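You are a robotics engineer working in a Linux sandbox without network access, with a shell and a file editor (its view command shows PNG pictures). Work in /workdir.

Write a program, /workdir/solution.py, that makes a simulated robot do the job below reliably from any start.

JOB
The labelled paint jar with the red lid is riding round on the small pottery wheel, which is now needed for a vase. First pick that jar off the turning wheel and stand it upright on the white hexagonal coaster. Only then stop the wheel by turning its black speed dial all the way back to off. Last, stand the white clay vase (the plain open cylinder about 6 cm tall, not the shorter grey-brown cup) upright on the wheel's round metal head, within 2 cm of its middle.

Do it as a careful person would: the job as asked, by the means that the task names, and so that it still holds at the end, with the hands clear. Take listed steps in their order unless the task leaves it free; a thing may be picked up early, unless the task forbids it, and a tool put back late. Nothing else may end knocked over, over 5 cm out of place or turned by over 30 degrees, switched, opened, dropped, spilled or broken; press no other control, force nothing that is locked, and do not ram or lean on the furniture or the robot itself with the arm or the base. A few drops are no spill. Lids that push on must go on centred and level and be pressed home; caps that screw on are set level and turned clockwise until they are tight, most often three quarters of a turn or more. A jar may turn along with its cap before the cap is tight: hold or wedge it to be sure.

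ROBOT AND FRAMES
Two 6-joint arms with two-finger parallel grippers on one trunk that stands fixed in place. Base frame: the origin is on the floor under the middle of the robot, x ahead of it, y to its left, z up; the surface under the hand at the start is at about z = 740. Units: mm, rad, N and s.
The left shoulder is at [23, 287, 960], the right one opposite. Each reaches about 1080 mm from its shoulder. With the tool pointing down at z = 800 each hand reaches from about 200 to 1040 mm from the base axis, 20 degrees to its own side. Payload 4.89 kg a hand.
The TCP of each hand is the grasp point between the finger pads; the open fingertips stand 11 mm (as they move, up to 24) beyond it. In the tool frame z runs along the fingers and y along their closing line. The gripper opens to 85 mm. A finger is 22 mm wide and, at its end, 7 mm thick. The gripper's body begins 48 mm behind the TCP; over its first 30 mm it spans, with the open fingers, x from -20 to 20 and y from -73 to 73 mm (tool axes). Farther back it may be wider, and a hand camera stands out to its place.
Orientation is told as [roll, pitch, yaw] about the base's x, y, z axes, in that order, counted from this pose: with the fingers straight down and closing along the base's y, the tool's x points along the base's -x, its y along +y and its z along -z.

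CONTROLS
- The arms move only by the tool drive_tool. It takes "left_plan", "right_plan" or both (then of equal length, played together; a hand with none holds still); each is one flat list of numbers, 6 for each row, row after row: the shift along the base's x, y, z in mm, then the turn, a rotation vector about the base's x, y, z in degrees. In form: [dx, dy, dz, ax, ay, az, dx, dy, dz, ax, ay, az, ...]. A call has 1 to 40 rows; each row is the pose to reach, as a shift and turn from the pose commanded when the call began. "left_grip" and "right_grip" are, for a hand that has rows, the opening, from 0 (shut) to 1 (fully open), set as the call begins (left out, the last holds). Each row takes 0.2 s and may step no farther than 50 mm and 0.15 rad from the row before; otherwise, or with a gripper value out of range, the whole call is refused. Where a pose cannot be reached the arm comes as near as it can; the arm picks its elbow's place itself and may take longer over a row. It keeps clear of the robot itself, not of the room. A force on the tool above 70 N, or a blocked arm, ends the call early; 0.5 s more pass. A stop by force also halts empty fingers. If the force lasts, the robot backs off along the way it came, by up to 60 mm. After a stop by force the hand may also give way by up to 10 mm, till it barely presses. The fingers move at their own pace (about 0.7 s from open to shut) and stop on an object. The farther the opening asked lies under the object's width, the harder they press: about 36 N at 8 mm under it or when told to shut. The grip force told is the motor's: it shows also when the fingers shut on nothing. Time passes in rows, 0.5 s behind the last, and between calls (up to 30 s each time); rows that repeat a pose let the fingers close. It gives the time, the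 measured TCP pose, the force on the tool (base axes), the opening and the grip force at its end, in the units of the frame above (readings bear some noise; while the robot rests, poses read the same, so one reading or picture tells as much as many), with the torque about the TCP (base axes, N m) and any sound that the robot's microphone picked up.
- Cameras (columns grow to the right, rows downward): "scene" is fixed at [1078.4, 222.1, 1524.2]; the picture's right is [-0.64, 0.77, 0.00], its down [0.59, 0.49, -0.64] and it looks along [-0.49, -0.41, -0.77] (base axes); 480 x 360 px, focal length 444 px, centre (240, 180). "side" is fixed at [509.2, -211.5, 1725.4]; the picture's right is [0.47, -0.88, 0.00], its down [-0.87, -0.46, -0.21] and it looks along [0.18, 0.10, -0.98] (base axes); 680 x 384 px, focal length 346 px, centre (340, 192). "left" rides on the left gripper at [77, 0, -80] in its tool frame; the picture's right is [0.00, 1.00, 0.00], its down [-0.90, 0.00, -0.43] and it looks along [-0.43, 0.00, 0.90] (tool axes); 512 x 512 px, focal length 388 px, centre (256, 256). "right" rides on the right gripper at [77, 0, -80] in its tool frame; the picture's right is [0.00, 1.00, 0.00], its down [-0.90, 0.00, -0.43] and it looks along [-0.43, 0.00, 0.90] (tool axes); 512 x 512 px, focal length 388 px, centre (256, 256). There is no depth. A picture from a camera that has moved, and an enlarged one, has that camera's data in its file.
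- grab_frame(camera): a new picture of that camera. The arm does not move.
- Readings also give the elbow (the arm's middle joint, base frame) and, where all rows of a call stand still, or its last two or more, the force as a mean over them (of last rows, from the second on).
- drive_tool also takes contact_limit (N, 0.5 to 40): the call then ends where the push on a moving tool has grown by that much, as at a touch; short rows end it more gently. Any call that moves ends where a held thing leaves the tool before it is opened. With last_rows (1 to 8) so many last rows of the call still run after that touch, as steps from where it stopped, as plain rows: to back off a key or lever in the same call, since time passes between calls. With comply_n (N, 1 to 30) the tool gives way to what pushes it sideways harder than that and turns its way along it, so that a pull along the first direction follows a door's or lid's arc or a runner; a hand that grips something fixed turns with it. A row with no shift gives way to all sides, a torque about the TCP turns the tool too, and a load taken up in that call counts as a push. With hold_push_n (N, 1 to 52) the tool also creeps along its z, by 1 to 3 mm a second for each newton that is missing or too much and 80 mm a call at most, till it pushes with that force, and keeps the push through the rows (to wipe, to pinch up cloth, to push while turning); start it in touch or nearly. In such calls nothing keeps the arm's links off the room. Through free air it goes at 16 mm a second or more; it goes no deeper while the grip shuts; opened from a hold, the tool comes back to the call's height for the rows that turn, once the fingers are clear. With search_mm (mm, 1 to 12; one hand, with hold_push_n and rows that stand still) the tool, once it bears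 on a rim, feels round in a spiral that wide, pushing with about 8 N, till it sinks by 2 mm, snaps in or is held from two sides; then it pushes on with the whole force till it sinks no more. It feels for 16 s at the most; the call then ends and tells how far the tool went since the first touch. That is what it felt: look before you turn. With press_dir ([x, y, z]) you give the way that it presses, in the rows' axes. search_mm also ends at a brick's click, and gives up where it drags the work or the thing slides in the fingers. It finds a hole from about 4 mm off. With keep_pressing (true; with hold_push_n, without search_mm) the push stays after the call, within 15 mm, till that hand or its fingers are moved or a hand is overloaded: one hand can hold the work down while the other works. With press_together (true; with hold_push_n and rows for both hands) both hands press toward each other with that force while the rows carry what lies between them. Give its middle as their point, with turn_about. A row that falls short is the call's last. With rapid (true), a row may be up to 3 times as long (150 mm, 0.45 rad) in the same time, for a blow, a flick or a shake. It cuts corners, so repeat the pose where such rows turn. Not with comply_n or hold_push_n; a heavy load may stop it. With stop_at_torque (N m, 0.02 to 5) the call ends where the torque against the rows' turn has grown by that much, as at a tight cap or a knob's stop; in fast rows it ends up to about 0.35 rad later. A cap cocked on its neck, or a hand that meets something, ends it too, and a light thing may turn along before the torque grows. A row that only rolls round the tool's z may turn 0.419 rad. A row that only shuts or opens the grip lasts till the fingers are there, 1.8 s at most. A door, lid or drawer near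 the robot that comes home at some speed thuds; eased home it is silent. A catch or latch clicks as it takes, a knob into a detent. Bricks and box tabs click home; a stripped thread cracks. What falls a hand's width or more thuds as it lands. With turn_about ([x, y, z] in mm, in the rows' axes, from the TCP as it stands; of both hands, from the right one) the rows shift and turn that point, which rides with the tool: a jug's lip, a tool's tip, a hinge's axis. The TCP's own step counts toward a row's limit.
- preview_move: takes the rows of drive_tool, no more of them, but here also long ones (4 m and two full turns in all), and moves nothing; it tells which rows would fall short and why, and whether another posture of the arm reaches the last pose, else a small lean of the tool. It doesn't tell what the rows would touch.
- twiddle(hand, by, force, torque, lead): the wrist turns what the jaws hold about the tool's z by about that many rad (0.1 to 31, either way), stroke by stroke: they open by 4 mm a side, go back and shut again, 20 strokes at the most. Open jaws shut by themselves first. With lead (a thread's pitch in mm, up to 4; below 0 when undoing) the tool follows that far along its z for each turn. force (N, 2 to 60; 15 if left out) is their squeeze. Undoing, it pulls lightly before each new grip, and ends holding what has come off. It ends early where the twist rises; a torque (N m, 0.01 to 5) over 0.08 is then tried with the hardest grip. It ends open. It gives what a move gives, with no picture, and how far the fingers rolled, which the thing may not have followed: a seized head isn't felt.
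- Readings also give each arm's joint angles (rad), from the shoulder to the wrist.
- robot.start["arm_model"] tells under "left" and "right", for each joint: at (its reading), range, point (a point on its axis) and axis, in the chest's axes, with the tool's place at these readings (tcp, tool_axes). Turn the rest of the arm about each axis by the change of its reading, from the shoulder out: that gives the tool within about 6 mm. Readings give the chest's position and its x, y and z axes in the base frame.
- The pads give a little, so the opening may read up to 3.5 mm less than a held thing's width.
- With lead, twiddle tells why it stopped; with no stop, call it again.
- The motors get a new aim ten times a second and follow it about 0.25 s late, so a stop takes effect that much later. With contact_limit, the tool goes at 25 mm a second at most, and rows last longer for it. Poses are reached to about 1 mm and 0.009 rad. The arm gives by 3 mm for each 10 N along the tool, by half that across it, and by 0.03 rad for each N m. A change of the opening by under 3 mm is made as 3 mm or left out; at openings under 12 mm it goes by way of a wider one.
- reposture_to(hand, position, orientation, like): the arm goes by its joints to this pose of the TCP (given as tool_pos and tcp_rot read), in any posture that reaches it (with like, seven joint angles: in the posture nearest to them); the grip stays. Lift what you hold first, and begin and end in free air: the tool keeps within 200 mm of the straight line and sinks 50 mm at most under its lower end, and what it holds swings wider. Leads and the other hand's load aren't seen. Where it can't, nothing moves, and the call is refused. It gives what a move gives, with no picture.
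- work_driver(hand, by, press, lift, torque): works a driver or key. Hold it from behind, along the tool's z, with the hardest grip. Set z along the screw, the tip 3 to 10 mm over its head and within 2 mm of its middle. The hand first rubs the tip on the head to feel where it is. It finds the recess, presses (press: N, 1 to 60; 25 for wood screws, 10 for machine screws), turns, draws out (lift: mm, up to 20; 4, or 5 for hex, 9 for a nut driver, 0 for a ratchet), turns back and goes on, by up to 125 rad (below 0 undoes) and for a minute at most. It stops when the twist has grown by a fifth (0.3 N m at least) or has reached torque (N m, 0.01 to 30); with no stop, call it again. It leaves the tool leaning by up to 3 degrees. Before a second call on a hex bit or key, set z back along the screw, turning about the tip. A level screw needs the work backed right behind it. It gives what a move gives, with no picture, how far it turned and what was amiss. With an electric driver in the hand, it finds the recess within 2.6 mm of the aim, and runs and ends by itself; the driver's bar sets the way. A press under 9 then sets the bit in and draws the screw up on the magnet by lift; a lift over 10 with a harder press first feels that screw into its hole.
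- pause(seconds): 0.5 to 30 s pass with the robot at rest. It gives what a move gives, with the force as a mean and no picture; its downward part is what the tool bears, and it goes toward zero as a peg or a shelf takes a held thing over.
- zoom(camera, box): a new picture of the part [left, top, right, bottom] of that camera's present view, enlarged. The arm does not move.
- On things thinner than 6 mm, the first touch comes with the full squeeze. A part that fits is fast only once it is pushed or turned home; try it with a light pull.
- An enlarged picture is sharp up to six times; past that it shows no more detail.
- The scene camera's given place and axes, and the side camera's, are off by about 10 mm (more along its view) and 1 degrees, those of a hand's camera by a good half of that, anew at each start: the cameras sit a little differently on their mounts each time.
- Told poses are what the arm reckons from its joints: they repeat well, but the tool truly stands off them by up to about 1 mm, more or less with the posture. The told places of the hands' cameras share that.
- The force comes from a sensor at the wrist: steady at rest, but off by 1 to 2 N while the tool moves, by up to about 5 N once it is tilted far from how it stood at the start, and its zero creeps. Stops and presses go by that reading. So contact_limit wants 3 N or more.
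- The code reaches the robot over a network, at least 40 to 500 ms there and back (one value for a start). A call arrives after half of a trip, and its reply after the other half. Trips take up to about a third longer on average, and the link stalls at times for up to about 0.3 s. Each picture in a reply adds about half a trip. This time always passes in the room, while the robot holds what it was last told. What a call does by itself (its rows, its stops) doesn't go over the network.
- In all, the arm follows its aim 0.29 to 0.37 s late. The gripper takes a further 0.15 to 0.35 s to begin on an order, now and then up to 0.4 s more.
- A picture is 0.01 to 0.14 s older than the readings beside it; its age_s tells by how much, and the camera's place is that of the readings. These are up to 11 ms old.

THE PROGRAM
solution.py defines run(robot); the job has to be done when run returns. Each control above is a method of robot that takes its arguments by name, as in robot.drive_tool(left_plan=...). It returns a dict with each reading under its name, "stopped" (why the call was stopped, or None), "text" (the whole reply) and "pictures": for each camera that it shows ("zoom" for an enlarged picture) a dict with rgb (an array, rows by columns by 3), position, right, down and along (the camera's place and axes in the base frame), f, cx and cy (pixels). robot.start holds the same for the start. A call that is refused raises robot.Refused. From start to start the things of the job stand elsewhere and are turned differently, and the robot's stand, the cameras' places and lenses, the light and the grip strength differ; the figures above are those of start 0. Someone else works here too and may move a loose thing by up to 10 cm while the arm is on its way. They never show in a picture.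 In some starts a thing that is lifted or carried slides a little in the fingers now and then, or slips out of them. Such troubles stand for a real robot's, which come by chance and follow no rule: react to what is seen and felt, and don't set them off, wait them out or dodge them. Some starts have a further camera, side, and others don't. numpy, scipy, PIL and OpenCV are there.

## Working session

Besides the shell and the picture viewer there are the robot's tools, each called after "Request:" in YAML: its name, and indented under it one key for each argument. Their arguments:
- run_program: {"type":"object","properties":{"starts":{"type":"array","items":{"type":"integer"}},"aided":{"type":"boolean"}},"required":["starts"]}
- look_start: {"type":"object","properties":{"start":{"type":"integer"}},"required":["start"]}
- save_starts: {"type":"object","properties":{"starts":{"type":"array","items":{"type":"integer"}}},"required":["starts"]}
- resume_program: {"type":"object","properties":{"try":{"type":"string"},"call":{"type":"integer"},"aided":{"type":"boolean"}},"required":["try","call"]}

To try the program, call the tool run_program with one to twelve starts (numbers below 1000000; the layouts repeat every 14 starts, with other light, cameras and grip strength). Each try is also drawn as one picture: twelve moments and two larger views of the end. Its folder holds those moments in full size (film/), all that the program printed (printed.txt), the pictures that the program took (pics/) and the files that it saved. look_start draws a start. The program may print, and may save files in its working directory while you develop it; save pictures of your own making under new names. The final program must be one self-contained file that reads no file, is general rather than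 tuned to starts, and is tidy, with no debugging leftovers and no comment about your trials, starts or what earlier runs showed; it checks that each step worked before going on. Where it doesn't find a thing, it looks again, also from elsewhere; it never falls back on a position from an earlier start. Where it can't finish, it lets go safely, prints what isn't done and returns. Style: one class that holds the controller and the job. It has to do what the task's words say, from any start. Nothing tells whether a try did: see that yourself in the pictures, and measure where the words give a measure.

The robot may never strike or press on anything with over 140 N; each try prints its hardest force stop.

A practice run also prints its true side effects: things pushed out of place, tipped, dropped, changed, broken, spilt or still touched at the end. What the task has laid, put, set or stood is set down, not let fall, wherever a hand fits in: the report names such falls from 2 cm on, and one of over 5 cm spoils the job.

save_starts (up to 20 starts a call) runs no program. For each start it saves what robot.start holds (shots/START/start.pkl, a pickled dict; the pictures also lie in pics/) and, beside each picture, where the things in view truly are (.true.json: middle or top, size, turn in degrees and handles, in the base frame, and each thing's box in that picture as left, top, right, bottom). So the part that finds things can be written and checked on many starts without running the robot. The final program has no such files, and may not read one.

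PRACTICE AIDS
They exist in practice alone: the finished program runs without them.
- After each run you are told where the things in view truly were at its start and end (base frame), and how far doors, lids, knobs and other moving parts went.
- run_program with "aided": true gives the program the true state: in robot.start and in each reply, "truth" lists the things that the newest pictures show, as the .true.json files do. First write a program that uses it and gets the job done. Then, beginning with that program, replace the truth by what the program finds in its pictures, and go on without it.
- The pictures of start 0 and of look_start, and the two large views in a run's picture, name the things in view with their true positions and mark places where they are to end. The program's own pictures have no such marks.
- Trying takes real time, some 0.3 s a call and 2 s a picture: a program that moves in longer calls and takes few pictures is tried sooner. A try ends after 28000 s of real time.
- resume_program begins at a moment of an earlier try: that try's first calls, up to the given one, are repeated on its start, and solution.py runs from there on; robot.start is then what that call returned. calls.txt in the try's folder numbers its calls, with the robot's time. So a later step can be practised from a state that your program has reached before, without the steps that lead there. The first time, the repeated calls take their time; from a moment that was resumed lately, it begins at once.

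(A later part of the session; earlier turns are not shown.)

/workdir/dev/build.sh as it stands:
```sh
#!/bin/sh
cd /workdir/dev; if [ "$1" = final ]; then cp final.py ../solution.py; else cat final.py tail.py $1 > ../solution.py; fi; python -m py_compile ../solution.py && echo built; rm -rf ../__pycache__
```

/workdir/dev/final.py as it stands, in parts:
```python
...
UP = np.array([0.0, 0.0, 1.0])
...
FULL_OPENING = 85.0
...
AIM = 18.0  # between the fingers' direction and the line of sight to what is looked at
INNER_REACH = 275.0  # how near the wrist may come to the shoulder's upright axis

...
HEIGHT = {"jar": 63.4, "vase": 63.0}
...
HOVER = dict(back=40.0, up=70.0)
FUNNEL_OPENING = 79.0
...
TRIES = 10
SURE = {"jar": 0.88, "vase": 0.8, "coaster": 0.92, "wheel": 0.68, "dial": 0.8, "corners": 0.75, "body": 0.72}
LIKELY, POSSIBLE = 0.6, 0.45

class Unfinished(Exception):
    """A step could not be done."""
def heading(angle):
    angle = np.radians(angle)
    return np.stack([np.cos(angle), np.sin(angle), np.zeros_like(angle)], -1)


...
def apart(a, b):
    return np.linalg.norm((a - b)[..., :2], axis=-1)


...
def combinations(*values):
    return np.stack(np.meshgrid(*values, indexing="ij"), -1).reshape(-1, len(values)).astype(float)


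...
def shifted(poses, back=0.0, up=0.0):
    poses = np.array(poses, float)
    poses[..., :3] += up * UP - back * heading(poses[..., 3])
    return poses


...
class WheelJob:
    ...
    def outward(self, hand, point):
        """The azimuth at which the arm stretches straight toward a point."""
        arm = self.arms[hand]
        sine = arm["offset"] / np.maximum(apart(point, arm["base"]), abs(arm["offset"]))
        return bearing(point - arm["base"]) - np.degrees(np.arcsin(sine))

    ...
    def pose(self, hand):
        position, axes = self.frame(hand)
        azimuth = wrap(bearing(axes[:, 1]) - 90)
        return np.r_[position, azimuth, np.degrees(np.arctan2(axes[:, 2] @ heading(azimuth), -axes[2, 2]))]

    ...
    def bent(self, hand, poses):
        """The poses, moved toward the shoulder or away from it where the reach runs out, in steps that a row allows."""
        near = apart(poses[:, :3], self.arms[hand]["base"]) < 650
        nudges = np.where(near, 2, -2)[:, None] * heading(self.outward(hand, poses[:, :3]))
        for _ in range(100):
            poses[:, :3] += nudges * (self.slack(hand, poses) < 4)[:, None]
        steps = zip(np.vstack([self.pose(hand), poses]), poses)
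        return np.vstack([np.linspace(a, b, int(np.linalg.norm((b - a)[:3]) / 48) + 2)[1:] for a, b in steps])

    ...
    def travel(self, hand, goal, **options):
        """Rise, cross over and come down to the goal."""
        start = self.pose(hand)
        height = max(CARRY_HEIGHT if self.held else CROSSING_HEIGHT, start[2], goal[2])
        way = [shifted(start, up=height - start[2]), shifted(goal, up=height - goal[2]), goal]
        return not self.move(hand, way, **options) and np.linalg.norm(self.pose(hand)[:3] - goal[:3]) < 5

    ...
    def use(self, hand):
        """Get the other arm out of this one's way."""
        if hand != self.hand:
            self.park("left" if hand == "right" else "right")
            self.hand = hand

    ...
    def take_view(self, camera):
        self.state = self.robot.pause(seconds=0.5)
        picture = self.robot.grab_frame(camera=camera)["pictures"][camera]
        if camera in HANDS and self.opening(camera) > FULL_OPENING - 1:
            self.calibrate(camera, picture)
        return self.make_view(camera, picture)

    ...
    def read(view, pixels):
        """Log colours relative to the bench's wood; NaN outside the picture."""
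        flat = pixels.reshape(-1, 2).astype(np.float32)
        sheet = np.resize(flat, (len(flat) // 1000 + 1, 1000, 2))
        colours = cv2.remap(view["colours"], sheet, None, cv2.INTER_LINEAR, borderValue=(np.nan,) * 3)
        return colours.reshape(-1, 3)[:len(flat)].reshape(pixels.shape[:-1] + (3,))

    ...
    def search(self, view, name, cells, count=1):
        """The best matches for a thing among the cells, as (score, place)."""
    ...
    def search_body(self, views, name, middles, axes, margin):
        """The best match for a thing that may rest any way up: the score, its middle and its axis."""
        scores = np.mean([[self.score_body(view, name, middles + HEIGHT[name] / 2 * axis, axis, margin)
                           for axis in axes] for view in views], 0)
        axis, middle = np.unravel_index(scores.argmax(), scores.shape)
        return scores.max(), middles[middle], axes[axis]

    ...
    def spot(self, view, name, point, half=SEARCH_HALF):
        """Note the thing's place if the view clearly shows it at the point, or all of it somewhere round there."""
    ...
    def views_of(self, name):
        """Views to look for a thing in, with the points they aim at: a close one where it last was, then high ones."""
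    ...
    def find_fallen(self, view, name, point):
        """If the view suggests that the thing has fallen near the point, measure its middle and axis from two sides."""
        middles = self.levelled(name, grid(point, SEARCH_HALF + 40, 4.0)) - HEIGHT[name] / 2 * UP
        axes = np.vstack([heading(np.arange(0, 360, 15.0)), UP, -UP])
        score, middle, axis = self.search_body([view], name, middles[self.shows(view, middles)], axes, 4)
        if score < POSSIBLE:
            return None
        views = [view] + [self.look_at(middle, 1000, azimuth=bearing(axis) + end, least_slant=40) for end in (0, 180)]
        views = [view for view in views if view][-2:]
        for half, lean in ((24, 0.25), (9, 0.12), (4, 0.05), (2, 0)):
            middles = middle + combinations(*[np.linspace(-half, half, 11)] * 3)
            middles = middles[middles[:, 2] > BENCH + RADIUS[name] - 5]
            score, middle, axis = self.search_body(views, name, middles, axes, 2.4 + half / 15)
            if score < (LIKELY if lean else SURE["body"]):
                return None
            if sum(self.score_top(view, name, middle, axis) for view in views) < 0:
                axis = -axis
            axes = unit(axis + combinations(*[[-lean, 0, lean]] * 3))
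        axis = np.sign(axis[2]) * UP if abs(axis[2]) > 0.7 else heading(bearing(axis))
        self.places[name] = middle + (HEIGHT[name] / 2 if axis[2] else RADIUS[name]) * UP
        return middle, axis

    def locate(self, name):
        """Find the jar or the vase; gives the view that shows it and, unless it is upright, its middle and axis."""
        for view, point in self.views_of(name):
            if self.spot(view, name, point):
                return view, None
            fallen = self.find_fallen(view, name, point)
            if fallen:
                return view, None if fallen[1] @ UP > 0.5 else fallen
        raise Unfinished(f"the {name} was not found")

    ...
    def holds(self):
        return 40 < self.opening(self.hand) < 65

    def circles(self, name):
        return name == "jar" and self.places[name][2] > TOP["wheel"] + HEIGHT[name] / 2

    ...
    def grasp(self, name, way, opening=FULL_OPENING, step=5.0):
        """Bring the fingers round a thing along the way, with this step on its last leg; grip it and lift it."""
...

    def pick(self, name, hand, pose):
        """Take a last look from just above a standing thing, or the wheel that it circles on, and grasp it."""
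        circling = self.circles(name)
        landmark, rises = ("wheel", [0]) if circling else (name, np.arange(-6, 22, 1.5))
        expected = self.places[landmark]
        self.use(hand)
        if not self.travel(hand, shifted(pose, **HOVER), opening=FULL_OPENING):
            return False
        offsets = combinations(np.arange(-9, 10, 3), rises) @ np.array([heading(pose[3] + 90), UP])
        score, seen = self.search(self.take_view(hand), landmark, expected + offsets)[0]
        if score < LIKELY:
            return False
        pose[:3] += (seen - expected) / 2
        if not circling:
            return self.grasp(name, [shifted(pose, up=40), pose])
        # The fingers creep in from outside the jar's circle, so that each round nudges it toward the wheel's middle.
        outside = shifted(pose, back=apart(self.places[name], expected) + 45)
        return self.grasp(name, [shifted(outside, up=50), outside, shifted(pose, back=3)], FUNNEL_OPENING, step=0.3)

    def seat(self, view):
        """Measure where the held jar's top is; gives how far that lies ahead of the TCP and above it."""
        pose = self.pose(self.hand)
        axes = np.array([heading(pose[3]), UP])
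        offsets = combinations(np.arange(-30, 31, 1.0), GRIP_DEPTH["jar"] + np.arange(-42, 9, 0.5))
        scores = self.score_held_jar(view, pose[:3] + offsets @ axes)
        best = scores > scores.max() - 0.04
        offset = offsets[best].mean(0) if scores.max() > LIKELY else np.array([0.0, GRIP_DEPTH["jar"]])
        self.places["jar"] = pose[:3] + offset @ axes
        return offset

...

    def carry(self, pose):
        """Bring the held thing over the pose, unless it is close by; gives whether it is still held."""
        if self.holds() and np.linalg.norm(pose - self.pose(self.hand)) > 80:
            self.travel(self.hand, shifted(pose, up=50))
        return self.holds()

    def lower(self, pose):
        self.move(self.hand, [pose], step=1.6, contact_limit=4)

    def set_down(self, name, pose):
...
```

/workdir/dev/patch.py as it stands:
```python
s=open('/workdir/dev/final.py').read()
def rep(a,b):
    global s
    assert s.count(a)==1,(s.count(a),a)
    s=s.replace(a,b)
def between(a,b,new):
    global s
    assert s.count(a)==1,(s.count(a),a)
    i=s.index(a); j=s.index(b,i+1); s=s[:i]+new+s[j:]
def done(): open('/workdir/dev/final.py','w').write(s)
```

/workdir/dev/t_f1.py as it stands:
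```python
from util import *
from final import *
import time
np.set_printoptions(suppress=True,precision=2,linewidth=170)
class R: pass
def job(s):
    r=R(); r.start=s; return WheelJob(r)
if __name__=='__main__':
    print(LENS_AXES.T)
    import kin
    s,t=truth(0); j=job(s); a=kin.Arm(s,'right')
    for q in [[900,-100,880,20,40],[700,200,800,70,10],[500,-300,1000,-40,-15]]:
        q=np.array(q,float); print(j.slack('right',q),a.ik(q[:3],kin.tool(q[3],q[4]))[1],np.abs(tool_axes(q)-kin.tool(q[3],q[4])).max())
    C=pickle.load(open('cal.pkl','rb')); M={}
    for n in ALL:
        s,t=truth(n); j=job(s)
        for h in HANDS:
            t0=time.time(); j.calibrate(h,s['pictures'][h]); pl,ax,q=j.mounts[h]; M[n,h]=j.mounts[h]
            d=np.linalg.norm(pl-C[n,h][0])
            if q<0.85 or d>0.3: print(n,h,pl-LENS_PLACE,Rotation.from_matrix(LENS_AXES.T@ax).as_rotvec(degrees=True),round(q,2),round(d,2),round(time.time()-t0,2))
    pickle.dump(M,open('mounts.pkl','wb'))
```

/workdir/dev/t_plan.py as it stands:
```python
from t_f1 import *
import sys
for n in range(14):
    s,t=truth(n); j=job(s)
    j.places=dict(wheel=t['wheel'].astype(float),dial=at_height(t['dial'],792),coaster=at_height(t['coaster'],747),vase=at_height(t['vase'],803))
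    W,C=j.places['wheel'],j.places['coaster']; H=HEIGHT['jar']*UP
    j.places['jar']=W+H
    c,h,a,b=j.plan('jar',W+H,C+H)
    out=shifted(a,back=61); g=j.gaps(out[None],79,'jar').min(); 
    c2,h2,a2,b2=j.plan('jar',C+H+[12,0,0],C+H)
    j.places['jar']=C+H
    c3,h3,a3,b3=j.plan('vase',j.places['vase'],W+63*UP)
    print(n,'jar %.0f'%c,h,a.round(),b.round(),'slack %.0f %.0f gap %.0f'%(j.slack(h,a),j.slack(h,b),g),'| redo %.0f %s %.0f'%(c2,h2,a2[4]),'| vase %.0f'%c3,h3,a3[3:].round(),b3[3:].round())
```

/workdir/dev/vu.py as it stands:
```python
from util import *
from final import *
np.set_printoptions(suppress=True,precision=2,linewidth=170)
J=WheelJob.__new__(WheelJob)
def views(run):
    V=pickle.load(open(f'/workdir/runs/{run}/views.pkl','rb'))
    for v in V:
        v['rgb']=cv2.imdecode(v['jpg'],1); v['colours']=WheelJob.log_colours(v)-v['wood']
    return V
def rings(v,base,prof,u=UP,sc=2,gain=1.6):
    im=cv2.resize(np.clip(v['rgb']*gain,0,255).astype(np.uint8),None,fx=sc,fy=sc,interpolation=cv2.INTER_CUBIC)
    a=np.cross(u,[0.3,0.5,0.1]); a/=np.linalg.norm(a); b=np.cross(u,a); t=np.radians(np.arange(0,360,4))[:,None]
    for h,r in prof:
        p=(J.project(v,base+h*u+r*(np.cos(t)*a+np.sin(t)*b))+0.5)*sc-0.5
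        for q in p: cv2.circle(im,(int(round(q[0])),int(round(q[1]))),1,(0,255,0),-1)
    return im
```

```bash
cd /workdir/dev; cat > p9.py <<'EOF'
from patch import *
rep('''        near = apart(poses[:, :3], self.arms[hand]["base"]) < 650
        nudges = np.where(near, 2, -2)[:, None] * heading(self.outward(hand, poses[:, :3]))
        for _ in range(100):
            poses[:, :3] += nudges * (self.slack(hand, poses) < 4)[:, None]
''','''        nudges = np.pad(2 * heading(self.outward(hand, poses[:, :3])), ((0, 0), (0, 2)))
        for _ in range(100):
            slack = self.slack(hand, poses)
            poses = poses + nudges * (np.sign(self.slack(hand, poses + nudges) - slack) * (slack < 4))[:, None]
''')
done()
EOF
python p9.py; python t_plan.py; sed -i 's/^INNER_REACH = 275.0/INNER_REACH = 260.0/' final.py; python t_plan.py
```

```text
0 jar 91 right [ 976. -155.  876.    8.   40.] [ 541. -193.  781.   11.   40.] slack 104 108 gap 21 | redo 90 right 40 | vase 48 right [17. 18.] [ 8. 18.]
1 jar 91 right [1011.  -49.  876.   14.   40.] [503. -34. 781.  28.  40.] slack 36 163 gap 21 | redo 91 right 40 | vase 125 left [ 1. 50.] [-29.  50.]
2 jar 99 left [700. 580. 876.  26.  40.] [324. 312. 781.  61.  40.] slack 233 33 gap 21 | redo 91 right 40 | vase 12 left [30.  0.] [26.  0.]
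3 jar 91 left [976. -14. 876. -18.  40.] [792. 136. 781. -11.  40.] slack 43 272 gap 21 | redo 90 left 40 | vase 82 left [ 9. 35.] [-23.  35.]
4 jar 91 right [976. -85. 876.  12.  40.] [761. 221. 781.  39.  40.] slack 82 108 gap 21 | redo 90 left 40 | vase 60 right [29. 22.] [12. 22.]
5 jar 98 left [750. 580. 876.  24.  40.] [370. 382. 781.  68.  40.] slack 281 37 gap 21 | redo 91 right 40 | vase 15 left [97.  0.] [24.  0.]
6 jar 98 left [700. 630. 876.  30.  40.] [377. 395. 781.  70.  40.] slack 247 40 gap 21 | redo 91 right 40 | vase 12 left [24.  0.] [30.  0.]
7 jar 91 right [976. -85. 876.  12.  40.] [723. 256. 781.  37.  40.] slack 82 110 gap 21 | redo 90 left 40 | vase 108 left [ 8. 45.] [-27.  45.]
8 jar 91 right [976. -85. 876.  12.  40.] [681.  84. 781.  29.  40.] slack 82 258 gap 21 | redo 91 left 40 | vase 108 left [ 6. 45.] [-27.  45.]
9 jar 91 right [1011.  -49.  876.   14.   40.] [581. -72. 781.  21.  40.] slack 36 201 gap 21 | redo 91 right 40 | vase 125 left [ 6. 50.] [-29.  50.]
10 jar 91 right [976. -85. 876.  12.  40.] [637.  -9. 781.  25.  40.] slack 82 281 gap 21 | redo 91 right 40 | vase 63 right [ 5. 22.] [17. 22.]
11 jar 91 right [976. -85. 876.  12.  40.] [508. -68. 781.  25.  40.] slack 82 145 gap 21 | redo 91 right 40 | vase 60 right [37. 22.] [17. 22.]
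12 jar 91 right [976. -85. 876.  12.  40.] [668. 124. 781.  32.  40.] slack 82 242 gap 21 | redo 90 left 40 | vase 104 right [35. 42.] [12. 42.]
13 jar 105 right [1047.  -85.  876.   16.   45.] [796. 164. 781.  30.  45.] slack 27 125 gap 20 | redo 90 left 40 | vase inf left [-96.   0.] [-115.    0.]
0 jar 91 right [ 976. -155.  876.    8.   40.] [ 541. -193.  781.   11.   40.] slack 104 123 gap 21 | redo 90 right 40 | vase 48 right [17. 18.] [ 8. 18.]
1 jar 91 right [1011.  -49.  876.   14.   40.] [503. -34. 781.  28.  40.] slack 36 178 gap 21 | redo 91 right 40 | vase 125 left [ 1. 50.] [-29.  50.]
2 jar 98 left [700. 580. 876.  26.  40.] [324. 312. 781.  56.  40.] slack 248 35 gap 21 | redo 91 right 40 | vase 12 left [30.  0.] [26.  0.]
3 jar 91 left [976. -14. 876. -18.  40.] [792. 136. 781. -11.  40.] slack 43 272 gap 21 | redo 90 left 40 | vase 82 left [ 9. 35.] [-23.  35.]
4 jar 91 right [976. -85. 876.  12.  40.] [761. 221. 781.  39.  40.] slack 82 108 gap 21 | redo 90 left 40 | vase 60 right [29. 22.] [12. 22.]
5 jar 97 left [750. 580. 876.  24.  40.] [370. 382. 781.  63.  40.] slack 296 39 gap 21 | redo 91 right 40 | vase 11 left [62.  0.] [24.  0.]
6 jar 97 left [700. 630. 876.  30.  40.] [377. 395. 781.  65.  40.] slack 262 42 gap 21 | redo 91 right 40 | vase 12 left [24.  0.] [30.  0.]
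7 jar 91 right [976. -85. 876.  12.  40.] [723. 256. 781.  37.  40.] slack 82 110 gap 21 | redo 90 left 40 | vase 108 left [ 8. 45.] [-27.  45.]
8 jar 91 right [976. -85. 876.  12.  40.] [681.  84. 781.  29.  40.] slack 82 258 gap 21 | redo 91 left 40 | vase 108 left [ 6. 45.] [-27.  45.]
9 jar 91 right [1011.  -49.  876.   14.   40.] [581. -72. 781.  21.  40.] slack 36 216 gap 21 | redo 91 right 40 | vase 125 left [ 6. 50.] [-29.  50.]
10 jar 91 right [976. -85. 876.  12.  40.] [637.  -9. 781.  25.  40.] slack 82 296 gap 21 | redo 91 right 40 | vase 63 right [ 5. 22.] [17. 22.]
11 jar 91 right [976. -85. 876.  12.  40.] [508. -68. 781.  25.  40.] slack 82 160 gap 21 | redo 91 right 40 | vase 60 right [37. 22.] [17. 22.]
12 jar 91 right [976. -85. 876.  12.  40.] [668. 124. 781.  32.  40.] slack 82 242 gap 21 | redo 90 left 40 | vase 104 right [35. 42.] [12. 42.]
13 jar 105 right [1047.  -85.  876.   16.   45.] [796. 164. 781.  30.  45.] slack 27 125 gap 20 | redo 90 left 40 | vase inf left [-96.   0.] [-115.    0.]
```

```bash
cd /workdir/dev; cat > p9.py <<'EOF'
from patch import *
rep("INNER_REACH = 260.0","INNER_REACH = 270.0")
between('''    def pick(self''','''    def seat(''','''    def last_look(self, name, pose):
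        """How far a standing thing, or the wheel, is from its noted place as seen from just above; None if it is gone."""
        view, expected = self.take_view(self.hand), self.places[name]
        rises = np.arange(-6, 22, 1.5) if name in HEIGHT else [0]
        offsets = combinations(np.arange(-9, 10, 3), rises) @ np.array([heading(pose[3] + 90), UP])
        if name == "jar":  # Seen at so low an angle the lid's top may glare, so the jar's side is matched.
            middle = expected - HEIGHT[name] / 2 * UP
            score, seen, _ = self.search_body([view], name, middle + offsets, [UP], 2.4)
            return seen - middle if score > SURE["jar body"] else None
        score, seen = self.search(view, name, expected + offsets)[0]
        return seen - expected if score > LIKELY else None

    def pick(self, name, hand, pose):
        """Check that a standing thing, or the wheel that it circles on, is still in its place, and grasp it."""
        circling = self.circles(name)
        self.use(hand)
        if not self.travel(hand, shifted(pose, **HOVER), opening=FULL_OPENING):
            return False
        error = self.last_look("wheel" if circling else name, pose)
        if error is None:
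            return False
        pose[:3] += error / 2
        if not circling:
            return self.grasp(name, [shifted(pose, up=40), pose])
        # The fingers creep in from outside the jar's circle, so that each round nudges it toward the wheel's middle.
        outside = shifted(pose, back=apart(self.places[name], self.places["wheel"]) + 45)
        return self.grasp(name, [shifted(outside, up=50), outside, shifted(pose, back=3)], FUNNEL_OPENING, step=0.3)

''')
rep('''SURE = {"jar": 0.88, "vase": 0.8, "coaster": 0.92, "wheel": 0.68, "dial": 0.8, "corners": 0.75, "body": 0.72}
''','''ROLL = 400.0  # how far from where it was lost a fallen thing is looked for
SURE = {"jar": 0.88, "vase": 0.8, "coaster": 0.92, "wheel": 0.68, "dial": 0.8, "corners": 0.75,
        "jar body": 0.72, "vase body": 0.85}
''')
rep('''SURE["body"]''','''SURE[name + " body"]''')
rep('''        for view, point in self.views_of(name):
            if self.spot(view, name, point):
                return view, None
            fallen = self.find_fallen(view, name, point)
''','''        for view, point in self.views_of(name):
            if self.spot(view, name, point):
                return view, None
            fallen = apart(point, self.places[name]) < ROLL and self.find_fallen(view, name, point)
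''')
between('''    def carry(self''','''    def lower(''','''    def carry(self, pose):
        """Bring the held thing over the pose, unless it is close by; gives whether it is still held."""
        for _ in range(3):
            if not self.holds() or np.linalg.norm(pose - self.pose(self.hand)) < 80:
                return self.holds()
            self.travel(self.hand, shifted(pose, up=50))
        raise Unfinished(f"the {self.held} could not be carried to its place")

''')
done()
EOF
python p9.py; python - <<'EOF'
import re
s=open('/workdir/dev/t_ff2.py').read()
EOF
python t_ff2.py '022*' '023*' 2>&1 | grep vase
```

```text
022_start38 vase [50, 51, 52] TRUE [0.99, 0.77, 0.97, 0.97, 0.98] [ 2.5 -1.2  0.9] [ 0.62 -0.75  0.24] [0. 0. 0.]
022_start40 vase [39, 40, 41] other [0.63, 0.56] None [-0.26  0.97  0.  ] [0. 0. 0.]
022_start40 vase [42, 43, 44] TRUE [0.75, 0.77, 0.88, 0.89, 0.92] [4.5 1.5 2.3] [ 0.98  0.06 -0.17] [0. 0. 0.]
022_start40 vase [47, 48, 49] TRUE [0.99, 0.77, 0.95, 0.98, 0.98] [1.7 5.7 3.3] [ 0.49  0.79 -0.36] [0. 0. 0.]
```

```bash
cd /workdir/dev; python t_ff2.py '023*' 2>&1 | cut -c1-170 | tail -50
```

```text
023_start42 jar [14, 15, 16] TRUE [0.96, 0.92, 0.96, 0.96, 0.96] [-0.4  1.3  0.6] [-0.82  0.51  0.25] [-0.85  0.52  0.07]
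023_start42 jar [25, 26, 27] TRUE [0.91, 0.93, 0.95, 0.95, 0.95] [ 3.7 -3.  -0.2] [-0.61  0.79  0.05] [-0.63  0.78 -0.04]
023_start42 jar [29, 30, 31] TRUE [0.95, 0.92, 0.94, 0.95, 0.95] [ 2.7 -3.   2. ] [-0.66  0.75  0.  ] [-0.67  0.74 -0.04]
023_start42 jar [33, 34, 35] TRUE [0.91, 0.91, 0.91, 0.91, 0.92] [ 1.7 -4.3 -0.8] [-0.27  0.96  0.05] [-0.26  0.96 -0.04]
Traceback (most recent call last):
  File "/workdir/dev/t_ff2.py", line 10, in <module>
    seen.add(m[0]); name=m[1]; first=[re.match(r'body \w+ \[(\d+)\] \S+ \[(.*?)\]',x) for x in L[max(k-14,0):k]]; first=[f for f in first if f][-1]
                                                                                                                        ~~~~~~~~~~~~~~~~~~~~~~~^^^^
IndexError: list index out of range
```

```bash
cd /workdir/dev; sed -i 's/first=\[f for f in first if f\]\[-1\]/first=[f for f in first if f]\n        if not first: continue\n        first=first[-1]/' t_ff2.py; python t_ff2.py '023*' 2>&1 | cut -c1-150 | tail -48
```

```text
023_start42 jar [14, 15, 16] TRUE [0.96, 0.92, 0.96, 0.96, 0.96] [-0.4  1.3  0.6] [-0.82  0.51  0.25] [-0.85  0.52  0.07]
023_start42 jar [25, 26, 27] TRUE [0.91, 0.93, 0.95, 0.95, 0.95] [ 3.7 -3.  -0.2] [-0.61  0.79  0.05] [-0.63  0.78 -0.04]
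023_start42 jar [29, 30, 31] TRUE [0.95, 0.92, 0.94, 0.95, 0.95] [ 2.7 -3.   2. ] [-0.66  0.75  0.  ] [-0.67  0.74 -0.04]
023_start42 jar [33, 34, 35] TRUE [0.91, 0.91, 0.91, 0.91, 0.92] [ 1.7 -4.3 -0.8] [-0.27  0.96  0.05] [-0.26  0.96 -0.04]
023_start43 jar [14, 15, 16] TRUE [0.97, 0.95, 0.95, 0.95, 0.95] [ 1.5 -2.1 -1.6] [-0.68  0.73 -0.07] [-0.7   0.7  -0.04]
023_start43 jar [18, 19, 20] TRUE [0.96, 0.93, 0.94, 0.94, 0.95] [ 0.1 -4.7 -4. ] [-0.18  0.98 -0.06] [-0.26  0.96 -0.04]
023_start43 jar [22, 23, 24] TRUE [0.86, 0.94, 0.93, 0.95, 0.95] [ 0.3 -1.2 -3. ] [-0.18  0.97  0.13] [-0.11  1.   -0.04]
023_start44 jar [21, 22, 23] TRUE [0.87, 0.88, 0.91, 0.91, 0.91] [-0.9 -6.8 -2.2] [0.39 0.92 0.  ] [ 0.41  0.93 -0.04]
023_start45 jar [20, 21, 22] TRUE [0.9, 0.96, 0.96, 0.96, 0.97] [-0.6  0.9 -3. ] [-0.93  0.32  0.16] [-0.93  0.37 -0.04]
023_start45 jar [32, 33, 34] TRUE [0.95, 0.86, 0.9, 0.92, 0.92] [-0.3 -0.8 -6. ] [-0.21 -0.94  0.27] [-0.19 -0.96  0.07]
023_start45 vase [46, 47, 48] TRUE [0.67, 0.89, 0.96, 0.96, 0.97] [-1.2  3.4  1.1] [-0.06  0.94 -0.34] [0. 0. 0.]
023_start46 jar [21, 22, 23] TRUE [0.89, 0.9, 0.9, 0.92, 0.91] [-0.5  1.5 -4.4] [-0.3  -0.95  0.13] [-0.37 -0.93 -0.04]
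023_start46 vase [37, 38, 39] TRUE [0.86, 0.72, 0.86, 0.88, 0.89] [-1.1  4.1  3.7] [-0.31  0.94 -0.12] [0. 0. 0.]
023_start47 jar [21, 22, 23] TRUE [0.73, 0.92, 0.93, 0.94, 0.94] [-0.5 -0.7 -0.6] [ 0.05 -0.05  1.  ] [0. 0. 1.]
023_start47 vase [47, 48, 49] other [0.92, 0.68, 0.79, 0.8, 0.82] None [ 0.12  0.92 -0.37] [0. 0. 0.]
023_start47 vase [56, 56, 57] other [0.73, 0.63, 0.62, 0.61, 0.63] None [ 0.24 -0.05 -0.97] [0. 0. 0.]
023_start47 vase [60, 61, 62] other [0.83, 0.83, 0.77, 0.74, 0.73] None [0.89 0.45 0.11] [0. 0. 0.]
023_start47 vase [64, 65, 66] other [0.82, 0.82, 0.79, 0.77, 0.76] None [ 0.77  0.61 -0.17] [0. 0. 0.]
023_start47 vase [73, 74, 75] other [0.78, 0.78, 0.75, 0.73, 0.73] None [ 0.05  0.05 -1.  ] [0. 0. 0.]
023_start47 vase [76, 77, 78] other [0.79, 0.8, 0.73, 0.71, 0.7] None [-0.05  0.   -1.  ] [0. 0. 0.]
023_start47 vase [83, 84, 85] other [0.89, 0.7, 0.65, 0.63, 0.59] None [ 0.62  0.69 -0.39] [0. 0. 0.]
023_start47 vase [87, 88, 89] other [0.93, 0.78, 0.8, 0.81, 0.8] None [ 0.96  0.05 -0.28] [0. 0. 0.]
023_start47 vase [91, 92, 93] other [0.95, 0.77, 0.77, 0.76, 0.77] None [ 0.7  -0.64 -0.32] [0. 0. 0.]
023_start47 vase [95, 96, 97] other [0.92, 0.79, 0.83, 0.78, 0.78] None [ 0.79 -0.46 -0.4 ] [0. 0. 0.]
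023_start47 vase [99, 100, 101] other [0.95, 0.76, 0.8, 0.79, 0.79] None [ 0.91 -0.32 -0.27] [0. 0. 0.]
023_start47 vase [103, 104, 105] other [0.99, 0.79, 0.75, 0.76, 0.75] None [ 0.76  0.63 -0.19] [0. 0. 0.]
023_start47 vase [107, 108, 109] other [0.94, 0.77, 0.72, 0.71, 0.73] None [ 0.79  0.6  -0.12] [0. 0. 0.]
```

```bash
cd /workdir/dev; cat > p9.py <<'EOF'
from patch import *
between('''    def carry(self''','''    def lower(''','''    def carry(self, pose):
        """Bring the held thing over the pose, unless it is close by; gives whether it is still held."""
        for _ in range(3):
            near = np.linalg.norm(pose - self.pose(self.hand)) < 80
            if near or not self.holds() or self.travel(self.hand, shifted(pose, up=50)):
                return self.holds()
        raise Unfinished(f"the {self.held} could not be carried to its place")

''')
done()
EOF
python p9.py; awk 'length>120{print FILENAME": "FNR": "length}' final.py; sh build.sh exp26.py
```

```text
final.py: 162: 121
final.py: 680: 121
final.py: 700: 121
final.py: 716: 122
final.py: 717: 121
final.py: 771: 122
final.py: 856: 121
built
```

Request:
run_program:
  starts: [43,44,48,49,50,55]
  aided: true

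```text
start 43: the program ran to its end; ended at 694 s after 260 calls; force stops 0; side effects: red paint was dropped, not set down; dry vase was dropped, not set down; picture: runs/025_start43/film.png
truly, at the start (base frame, mm): red paint jar middle [1016.0, -34.0, 872.0], turned 75.0 degrees; hexagonal clay coaster middle [503.0, -34.0, 743.0], turned 120.0 degrees; wheel speed dial middle [937.0, 25.0, 794.0], turned to 60.0 degrees (shut 0.0, open 120.0); dry clay vase middle [970.0, 308.0, 771.0], turned 97.0 degrees; top of the wheel head top [1011.0, -49.0, 842.0], turned 85.0 degrees; round clay coaster middle [619.0, -230.0, 743.0], turned -135.0 degrees; lump of soft clay middle [533.0, -343.0, 766.0]; canvas board middle [548.0, -364.0, 746.0], turned -135.0 degrees; unpainted clay star middle [758.0, -229.0, 752.0], turned -135.0 degrees; clay roller middle [590.0, -407.0, 765.0], turned -135.0 degrees; ware board middle [778.0, -134.0, 744.0], turned -135.0 degrees; damp clay bowl middle [808.0, -171.0, 762.0], turned -135.0 degrees; damp clay tile middle [798.0, -55.0, 752.0], turned -135.0 degrees
truly, at the end (base frame, mm): red paint jar middle [501.0, -37.0, 777.0], turned -45.0 degrees; hexagonal clay coaster middle [503.0, -34.0, 743.0], turned 120.0 degrees; wheel speed dial middle [938.0, 28.0, 794.0], turned to 0.0 degrees (shut 0.0, open 120.0); dry clay vase middle [1010.0, -49.0, 873.0], turned -107.0 degrees; top of the wheel head top [1011.0, -48.0, 842.0], turned 76.0 degrees; lump of soft clay middle [533.0, -343.0, 766.0]; pink sponge middle [520.0, -612.0, 756.0]; clay roller middle [590.0, -407.0, 765.0], turned -135.0 degrees; emery cloth middle [418.0, -630.0, 743.0], its own corners [[401.0, -576.0, 755.0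], [319.0, -596.0, 744.0], [492.0, -722.0, 745.0], [501.0, -665.0, 740.0]], 100% lying open; canvas board middle [548.0, -364.0, 746.0], turned -135.0 degrees; sanding sponge middle [294.0, -615.0, 753.0]; care card middle [605.0, -548.0, 740.0], its own corners [[534.0, -525.0, 740.0], [618.0, -621.0, 740.0], [675.0, -571.0, 740.0], [592.0, -475.0, 740.0]], 100% lying open; rubber stamp middle [601.0, -679.0, 777.0], turned -125.0 degrees; clay chiminea middle [283.0, -728.0, 792.0], turned -151.0 degrees; wooden modelling spatula middle [670.0, -482.0, 742.0], turned -45.0 degrees
truly, parts that move: wheel speed dial turns from 0 (shut) to 120 (open) degrees: 60 at the start, -0 to 60.3 on the way, 0 at the end; kitchen scale tare button slides from 0 (shut) to 2 (open) mm: -0 at the start, -0 to -0 on the way, -0 at the end; wheel head turns from 0 (shut) to 180 (open) degrees: 14983.1 at the start, 14983.1 to 166892 on the way, 166892 at the end; water sprayer trigger turns from 0 (shut) to 20 (open) degrees: -0 at the start, -0 to -0 on the way, -0 at the end; heat dial turns from 0 (shut) to 120 (open) degrees: 0 at the start, 0 to 0 on the way, 0 at the end; power knob turns from 0 (shut) to 70 (open) degrees: 0 at the start, 0 to 0 on the way, 0 at the end
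RESULT jar [501. -36. 777.] [503. -34. 743.]
RESULT jar [501. -37. 777.] [503. -34. 743.]
RESULT vase [1010.  -49.  873.] [1011.  -48.  842.]

start 44: the program ran to its end; ended at 341 s after 177 calls; force stops 0; side effects: red paint tipped; red paint was dropped, not set down; picture: runs/025_start44/film.png
truly, at the start (base frame, mm): red paint jar middle [685.0, 582.0, 872.0], turned 174.0 degrees; hexagonal clay coaster middle [324.0, 312.0, 743.0], turned -161.0 degrees; wheel speed dial middle [595.0, 580.0, 794.0], turned to 60.0 degrees (shut 0.0, open 120.0); dry clay vase middle [489.0, 608.0, 771.0], turned -36.0 degrees; top of the wheel head top [700.0, 580.0, 842.0], turned -176.0 degrees; red paint jar lid middle [685.0, 582.0, 899.0], turned 174.0 degrees; lump of soft clay middle [570.0, 34.0, 766.0]; clay roller middle [655.0, 30.0, 765.0], turned -90.0 degrees; kitchen scale tare button middle [534.0, 735.0, 759.0], slid to -0.0 (shut 0.0, open 2.0); canvas board middle [595.0, 30.0, 746.0], turned -90.0 degrees; wheel head middle [700.0, 580.0, 838.0], turned to 2793.5 degrees (shut 0.0, open 180.0); damp clay tile middle [553.0, 425.0, 752.0], turned -90.0 degrees; mini pottery wheel middle [671.0, 580.0, 787.0], turned -90.0 degrees; damp clay cup middle [640.0, 435.0, 774.0], turned -90.0 degrees; round clay coaster middle [550.0, 175.0, 743.0], turned -90.0 degrees; kitchen scale middle [620.0, 790.0, 749.0], turned -90.0 degrees
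truly, at the end (base frame, mm): hexagonal clay coaster middle [324.0, 312.0, 743.0], turned -161.0 degrees; wheel speed dial middle [595.0, 580.0, 794.0], turned to 60.0 degrees (shut 0.0, open 120.0); dry clay vase middle [489.0, 608.0, 771.0], turned -36.0 degrees; top of the wheel head top [700.0, 580.0, 842.0], turned -7.0 degrees; water sprayer trigger middle [819.0, 415.0, 920.0], turned to -0.0 degrees (shut 0.0, open 20.0); damp clay tile middle [553.0, 425.0, 752.0], turned -90.0 degrees; damp clay cup middle [640.0, 435.0, 774.0], turned -90.0 degrees; damp clay bowl middle [642.0, 350.0, 762.0], turned -90.0 degrees; ware board middle [595.0, 355.0, 744.0], turned -90.0 degrees; wheel head middle [700.0, 580.0, 838.0], turned to 125722.7 degrees (shut 0.0, open 180.0); unpainted clay star middle [648.0, 274.0, 752.0], turned -90.0 degrees; round clay coaster middle [550.0, 175.0, 743.0], turned -90.0 degrees; mini pottery wheel middle [671.0, 580.0, 787.0], turned -90.0 degrees; water jug middle [815.0, 295.0, 812.0], turned 160.0 degrees; water sprayer middle [850.0, 415.0, 852.0], turned 0.0 degrees
truly, parts that move: wheel speed dial turns from 0 (shut) to 120 (open) degrees: 60 at the start, 60 to 60 on the way, 60 at the end; kitchen scale tare button slides from 0 (shut) to 2 (open) mm: -0 at the start, -0 to -0 on the way, -0 at the end; wheel head turns from 0 (shut) to 180 (open) degrees: 2793.5 at the start, 2793.5 to 125723 on the way, 125723 at the end; water sprayer trigger turns from 0 (shut) to 20 (open) degrees: -0 at the start, -0 to -0 on the way, -0 at the end; heat dial turns from 0 (shut) to 120 (open) degrees: 0 at the start, 0 to 0 on the way, 0 at the end
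RESULT jar [322. 308. 777.] [324. 312. 743.]
Not done the jar was not found

start 48: the program ran to its end; ended at 130 s after 45 calls; force stops 0; side effects: red paint tipped; red paint was dropped, not set down; picture: runs/025_start48/film.png
truly, at the start (base frame, mm): red paint jar middle [686.0, 622.0, 872.0], turned -150.0 degrees; hexagonal clay coaster middle [377.0, 395.0, 743.0], turned -98.0 degrees; wheel speed dial middle [595.0, 630.0, 794.0], turned to 60.0 degrees (shut 0.0, open 120.0); dry clay vase middle [499.0, 606.0, 771.0], turned -168.0 degrees; top of the wheel head top [700.0, 630.0, 842.0], turned -140.0 degrees; red paint jar lid middle [686.0, 622.0, 899.0], turned -150.0 degrees; lump of soft clay middle [570.0, 84.0, 766.0]; canvas board middle [595.0, 80.0, 746.0], turned -90.0 degrees; wheel head middle [700.0, 630.0, 838.0], turned to 2829.5 degrees (shut 0.0, open 180.0); kitchen scale tare button middle [534.0, 785.0, 759.0], slid to -0.0 (shut 0.0, open 2.0); clay roller middle [655.0, 80.0, 765.0], turned -90.0 degrees; round clay coaster middle [550.0, 225.0, 743.0], turned -90.0 degrees; mini pottery wheel middle [671.0, 630.0, 787.0], turned -90.0 degrees; damp clay tile middle [553.0, 475.0, 752.0], turned -90.0 degrees; damp clay cup middle [640.0, 485.0, 774.0], turned -90.0 degrees; kitchen scale middle [620.0, 840.0, 749.0], turned -90.0 degrees
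truly, at the end (base frame, mm): red paint jar middle [508.0, 543.0, 767.0], turned 108.0 degrees; hexagonal clay coaster middle [377.0, 395.0, 743.0], turned -98.0 degrees; wheel speed dial middle [595.0, 630.0, 794.0], turned to 60.0 degrees (shut 0.0, open 120.0); dry clay vase middle [497.0, 610.0, 771.0], turned -173.0 degrees; top of the wheel head top [700.0, 630.0, 842.0], turned -72.0 degrees; red paint jar lid middle [483.0, 533.0, 767.0], turned 108.0 degrees; damp clay tile middle [553.0, 475.0, 752.0], turned -90.0 degrees; ware board middle [595.0, 405.0, 744.0], turned -90.0 degrees; damp clay cup middle [640.0, 485.0, 774.0], turned -90.0 degrees; damp clay bowl middle [642.0, 400.0, 762.0], turned -90.0 degrees; unpainted clay star middle [648.0, 324.0, 752.0], turned -90.0 degrees; round clay coaster middle [550.0, 225.0, 743.0], turned -90.0 degrees; wheel head middle [700.0, 630.0, 838.0], turned to 49697.9 degrees (shut 0.0, open 180.0); mini pottery wheel middle [671.0, 630.0, 787.0], turned -90.0 degrees; clay stopper middle [611.0, -477.0, 748.0], turned -90.0 degrees; clay pinch bowl middle [617.0, -438.0, 751.0], turned -90.0 degrees
truly, parts that move: wheel speed dial turns from 0 (shut) to 120 (open) degrees: 60 at the start, 60 to 60 on the way, 60 at the end; wheel head turns from 0 (shut) to 180 (open) degrees: 2829.5 at the start, 2829.5 to 49697.9 on the way, 49697.9 at the end; kitchen scale tare button slides from 0 (shut) to 2 (open) mm: -0 at the start, -0 to -0 on the way, -0 at the end; water sprayer trigger turns from 0 (shut) to 20 (open) degrees: -0 at the start, -0 to -0 on the way, -0 at the end; heat dial turns from 0 (shut) to 120 (open) degrees: 0 at the start, 0 to 0 on the way, 0 at the end
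Not done no hand can bring the jar to its place

start 49: the program ran to its end; ended at 812 s after 309 calls; force stops 0; side effects: red paint was dropped, not set down; dry vase was dropped, not set down; picture: runs/025_start49/film.png
truly, at the start (base frame, mm): red paint jar middle [991.0, -89.0, 872.0], turned -15.0 degrees; hexagonal clay coaster middle [723.0, 256.0, 743.0], turned 64.0 degrees; wheel speed dial middle [902.0, -11.0, 794.0], turned to 60.0 degrees (shut 0.0, open 120.0); dry clay vase middle [900.0, 405.0, 771.0], turned -169.0 degrees; top of the wheel head top [976.0, -85.0, 842.0], turned -5.0 degrees; round clay coaster middle [583.0, -266.0, 743.0], turned -135.0 degrees; lump of soft clay middle [498.0, -379.0, 766.0]; unpainted clay star middle [723.0, -264.0, 752.0], turned -135.0 degrees; ware board middle [742.0, -170.0, 744.0], turned -135.0 degrees; damp clay bowl middle [772.0, -206.0, 762.0], turned -135.0 degrees; canvas board middle [513.0, -400.0, 746.0], turned -135.0 degrees; damp clay tile middle [762.0, -90.0, 752.0], turned -135.0 degrees; clay roller middle [555.0, -442.0, 765.0], turned -135.0 degrees; damp clay cup middle [831.0, -145.0, 774.0], turned -135.0 degrees
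truly, at the end (base frame, mm): red paint jar middle [721.0, 256.0, 777.0], turned 132.0 degrees; hexagonal clay coaster middle [723.0, 256.0, 743.0], turned 64.0 degrees; wheel speed dial middle [902.0, -11.0, 794.0], turned to 0.0 degrees (shut 0.0, open 120.0); dry clay vase middle [978.0, -84.0, 873.0], turned 175.0 degrees; top of the wheel head top [976.0, -85.0, 842.0], turned 172.0 degrees; lump of soft clay middle [498.0, -379.0, 766.0]; clay roller middle [555.0, -442.0, 765.0], turned -135.0 degrees; canvas board middle [513.0, -400.0, 746.0], turned -135.0 degrees; pink sponge middle [484.0, -647.0, 756.0]; care card middle [569.0, -583.0, 740.0], its own corners [[499.0, -560.0, 740.0], [582.0, -656.0, 740.0], [640.0, -606.0, 740.0], [556.0, -511.0, 740.0]], 100% lying open; emery cloth middle [383.0, -665.0, 743.0], its own corners [[366.0, -612.0, 755.0], [284.0, -631.0, 744.0], [456.0, -757.0, 745.0], [465.0, -700.0, 740.0]], 100% lying open; sanding sponge middle [258.0, -651.0, 753.0]; wooden modelling spatula middle [635.0, -518.0, 742.0], turned -45.0 degrees; rubber stamp middle [566.0, -714.0, 777.0], turned -125.0 degrees; art brush middle [775.0, -624.0, 866.0], turned -117.0 degrees; round clay coaster middle [583.0, -266.0, 743.0], turned -135.0 degrees
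truly, parts that move: wheel speed dial turns from 0 (shut) to 120 (open) degrees: 60 at the start, -0 to 61.1 on the way, 0 at the end; kitchen scale tare button slides from 0 (shut) to 2 (open) mm: -0 at the start, -0 to -0 on the way, -0 at the end; wheel head turns from 0 (shut) to 180 (open) degrees: 12581.9 at the start, 12581.9 to 197947 on the way, 197947 at the end; water sprayer trigger turns from 0 (shut) to 20 (open) degrees: -0 at the start, -0 to -0 on the way, -0 at the end; top drawer slides from 0 (shut) to 304 (open) mm: 0 at the start, 0 to 0 on the way, 0 at the end; heat dial turns from 0 (shut) to 120 (open) degrees: 0 at the start, 0 to 0 on the way, 0 at the end; power knob turns from 0 (shut) to 70 (open) degrees: 0 at the start, 0 to 0 on the way, 0 at the end; dryer door turns from 0 (shut) to 115 (open) degrees: 0 at the start, 0 to 0 on the way, 0 at the end
RESULT jar [721. 256. 777.] [723. 256. 743.]
RESULT jar [721. 256. 777.] [723. 256. 743.]
RESULT vase [978. -84. 873.] [976. -85. 842.]

start 50: the program ran to its end; ended at 802 s after 327 calls; force stops 0; side effects: dry vase was dropped, not set down; red paint was dropped, not set down; picture: runs/025_start50/film.png
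truly, at the start (base frame, mm): red paint jar middle [971.0, -70.0, 872.0], turned 111.0 degrees; hexagonal clay coaster middle [681.0, 84.0, 743.0], turned -57.0 degrees; wheel speed dial middle [902.0, -10.0, 794.0], turned to 60.0 degrees (shut 0.0, open 120.0); dry clay vase middle [847.0, 362.0, 771.0], turned -58.0 degrees; top of the wheel head top [976.0, -85.0, 842.0], turned 121.0 degrees; unpainted clay star middle [723.0, -264.0, 752.0], turned -135.0 degrees; round clay coaster middle [583.0, -265.0, 743.0], turned -135.0 degrees; damp clay bowl middle [772.0, -206.0, 762.0], turned -135.0 degrees; ware board middle [742.0, -170.0, 744.0], turned -135.0 degrees; damp clay tile middle [762.0, -90.0, 752.0], turned -135.0 degrees; damp clay cup middle [831.0, -144.0, 774.0], turned -135.0 degrees; water sprayer trigger middle [944.0, -286.0, 920.0], turned to -0.0 degrees (shut 0.0, open 20.0); lump of soft clay middle [498.0, -378.0, 766.0]; water jug middle [856.0, -368.0, 812.0], turned 115.0 degrees; clay roller middle [555.0, -442.0, 765.0], turned -135.0 degrees; canvas board middle [513.0, -399.0, 746.0], turned -135.0 degrees
truly, at the end (base frame, mm): red paint jar middle [677.0, 87.0, 777.0], turned 139.0 degrees; hexagonal clay coaster middle [679.0, 89.0, 743.0], turned -57.0 degrees; wheel speed dial middle [902.0, -10.0, 794.0], turned to 0.0 degrees (shut 0.0, open 120.0); dry clay vase middle [977.0, -82.0, 873.0], turned 149.0 degrees; top of the wheel head top [976.0, -85.0, 842.0], turned -117.0 degrees; lump of soft clay middle [498.0, -378.0, 766.0]; clay roller middle [555.0, -442.0, 765.0], turned -135.0 degrees; canvas board middle [513.0, -399.0, 746.0], turned -135.0 degrees; pink sponge middle [484.0, -647.0, 756.0]; care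 card middle [569.0, -583.0, 740.0], its own corners [[499.0, -560.0, 740.0], [582.0, -656.0, 740.0], [640.0, -606.0, 740.0], [556.0, -510.0, 740.0]], 100% lying open; emery cloth middle [383.0, -665.0, 743.0], its own corners [[366.0, -612.0, 755.0], [284.0, -631.0, 744.0], [456.0, -757.0, 745.0], [466.0, -700.0, 740.0]], 100% lying open; sanding sponge middle [258.0, -651.0, 753.0]; wooden modelling spatula middle [635.0, -517.0, 742.0], turned -45.0 degrees; rubber stamp middle [566.0, -714.0, 777.0], turned -125.0 degrees; art brush middle [775.0, -624.0, 866.0], turned -117.0 degrees; round clay coaster middle [583.0, -265.0, 743.0], turned -135.0 degrees
truly, parts that move: wheel speed dial turns from 0 (shut) to 120 (open) degrees: 60 at the start, -0 to 60.2 on the way, 0 at the end; water sprayer trigger turns from 0 (shut) to 20 (open) degrees: -0 at the start, -0 to -0 on the way, -0 at the end; kitchen scale tare button slides from 0 (shut) to 2 (open) mm: -0 at the start, -0 to -0 on the way, -0 at the end; wheel head turns from 0 (shut) to 180 (open) degrees: 11365.1 at the start, 11365.1 to 122418 on the way, 122418 at the end; heat dial turns from 0 (shut) to 120 (open) degrees: 0 at the start, 0 to 0 on the way, 0 at the end; power knob turns from 0 (shut) to 70 (open) degrees: 0 at the start, 0 to 0 on the way, 0 at the end
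RESULT jar [681.  86. 777.] [681.  88. 743.]
RESULT jar [677.  87. 777.] [679.  89. 743.]
RESULT vase [977. -82. 873.] [976. -85. 842.]

start 55: the program ran to its end; ended at 837 s after 312 calls; force stops 0; side effects: red paint was dropped, not set down; dry vase was dropped, not set down; picture: runs/025_start55/film.png
truly, at the start (base frame, mm): red paint jar middle [1062.0, -81.0, 872.0], turned 17.0 degrees; hexagonal clay coaster middle [796.0, 164.0, 743.0], turned -31.0 degrees; wheel speed dial middle [972.0, -11.0, 794.0], turned to 60.0 degrees (shut 0.0, open 120.0); dry clay vase middle [970.0, 271.0, 771.0], turned 11.0 degrees; top of the wheel head top [1047.0, -85.0, 842.0], turned 27.0 degrees; round clay coaster middle [654.0, -266.0, 743.0], turned -135.0 degrees; lump of soft clay middle [569.0, -379.0, 766.0]; unpainted clay star middle [794.0, -264.0, 752.0], turned -135.0 degrees; ware board middle [813.0, -170.0, 744.0], turned -135.0 degrees; damp clay bowl middle [843.0, -206.0, 762.0], turned -135.0 degrees; canvas board middle [583.0, -400.0, 746.0], turned -135.0 degrees; damp clay tile middle [833.0, -90.0, 752.0], turned -135.0 degrees; clay roller middle [626.0, -442.0, 765.0], turned -135.0 degrees; damp clay cup middle [902.0, -145.0, 774.0], turned -135.0 degrees
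truly, at the end (base frame, mm): red paint jar middle [795.0, 164.0, 777.0], turned 163.0 degrees; hexagonal clay coaster middle [796.0, 164.0, 743.0], turned -31.0 degrees; wheel speed dial middle [972.0, -11.0, 794.0], turned to 0.0 degrees (shut 0.0, open 120.0); dry clay vase middle [1053.0, -83.0, 873.0], turned 34.0 degrees; top of the wheel head top [1047.0, -85.0, 842.0], turned -45.0 degrees; lump of soft clay middle [569.0, -379.0, 766.0]; clay roller middle [626.0, -442.0, 765.0], turned -135.0 degrees; canvas board middle [583.0, -400.0, 746.0], turned -135.0 degrees; sanding sponge middle [329.0, -651.0, 753.0]; emery cloth middle [453.0, -665.0, 743.0], its own corners [[437.0, -612.0, 755.0], [354.0, -631.0, 744.0], [527.0, -757.0, 745.0], [536.0, -700.0, 740.0]], 100% lying open; pink sponge middle [555.0, -647.0, 756.0]; care card middle [640.0, -583.0, 740.0], its own corners [[570.0, -560.0, 740.0], [653.0, -656.0, 740.0], [710.0, -606.0, 740.0], [627.0, -511.0, 740.0]], 100% lying open; clay chiminea middle [318.0, -764.0, 792.0], turned -151.0 degrees
truly, parts that move: wheel speed dial turns from 0 (shut) to 120 (open) degrees: 60 at the start, -0 to 60.1 on the way, 0 at the end; kitchen scale tare button slides from 0 (shut) to 2 (open) mm: -0 at the start, -0 to -0 on the way, -0 at the end; wheel head turns from 0 (shut) to 180 (open) degrees: 11095.1 at the start, 11095.1 to 144450 on the way, 144450 at the end; water sprayer trigger turns from 0 (shut) to 20 (open) degrees: -0 at the start, -0 to -0 on the way, -0 at the end; top drawer slides from 0 (shut) to 304 (open) mm: 0 at the start, 0 to 0 on the way, 0 at the end; power knob turns from 0 (shut) to 70 (open) degrees: 0 at the start, 0 to 0 on the way, 0 at the end; heat dial turns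 from 0 (shut) to 120 (open) degrees: 0 at the start, 0 to 0 on the way, 0 at the end
RESULT jar [795. 163. 777.] [796. 164. 743.]
RESULT jar [795. 165. 777.] [796. 164. 743.]
RESULT vase [1053.  -83.  873.] [1047.  -85.  842.]
```

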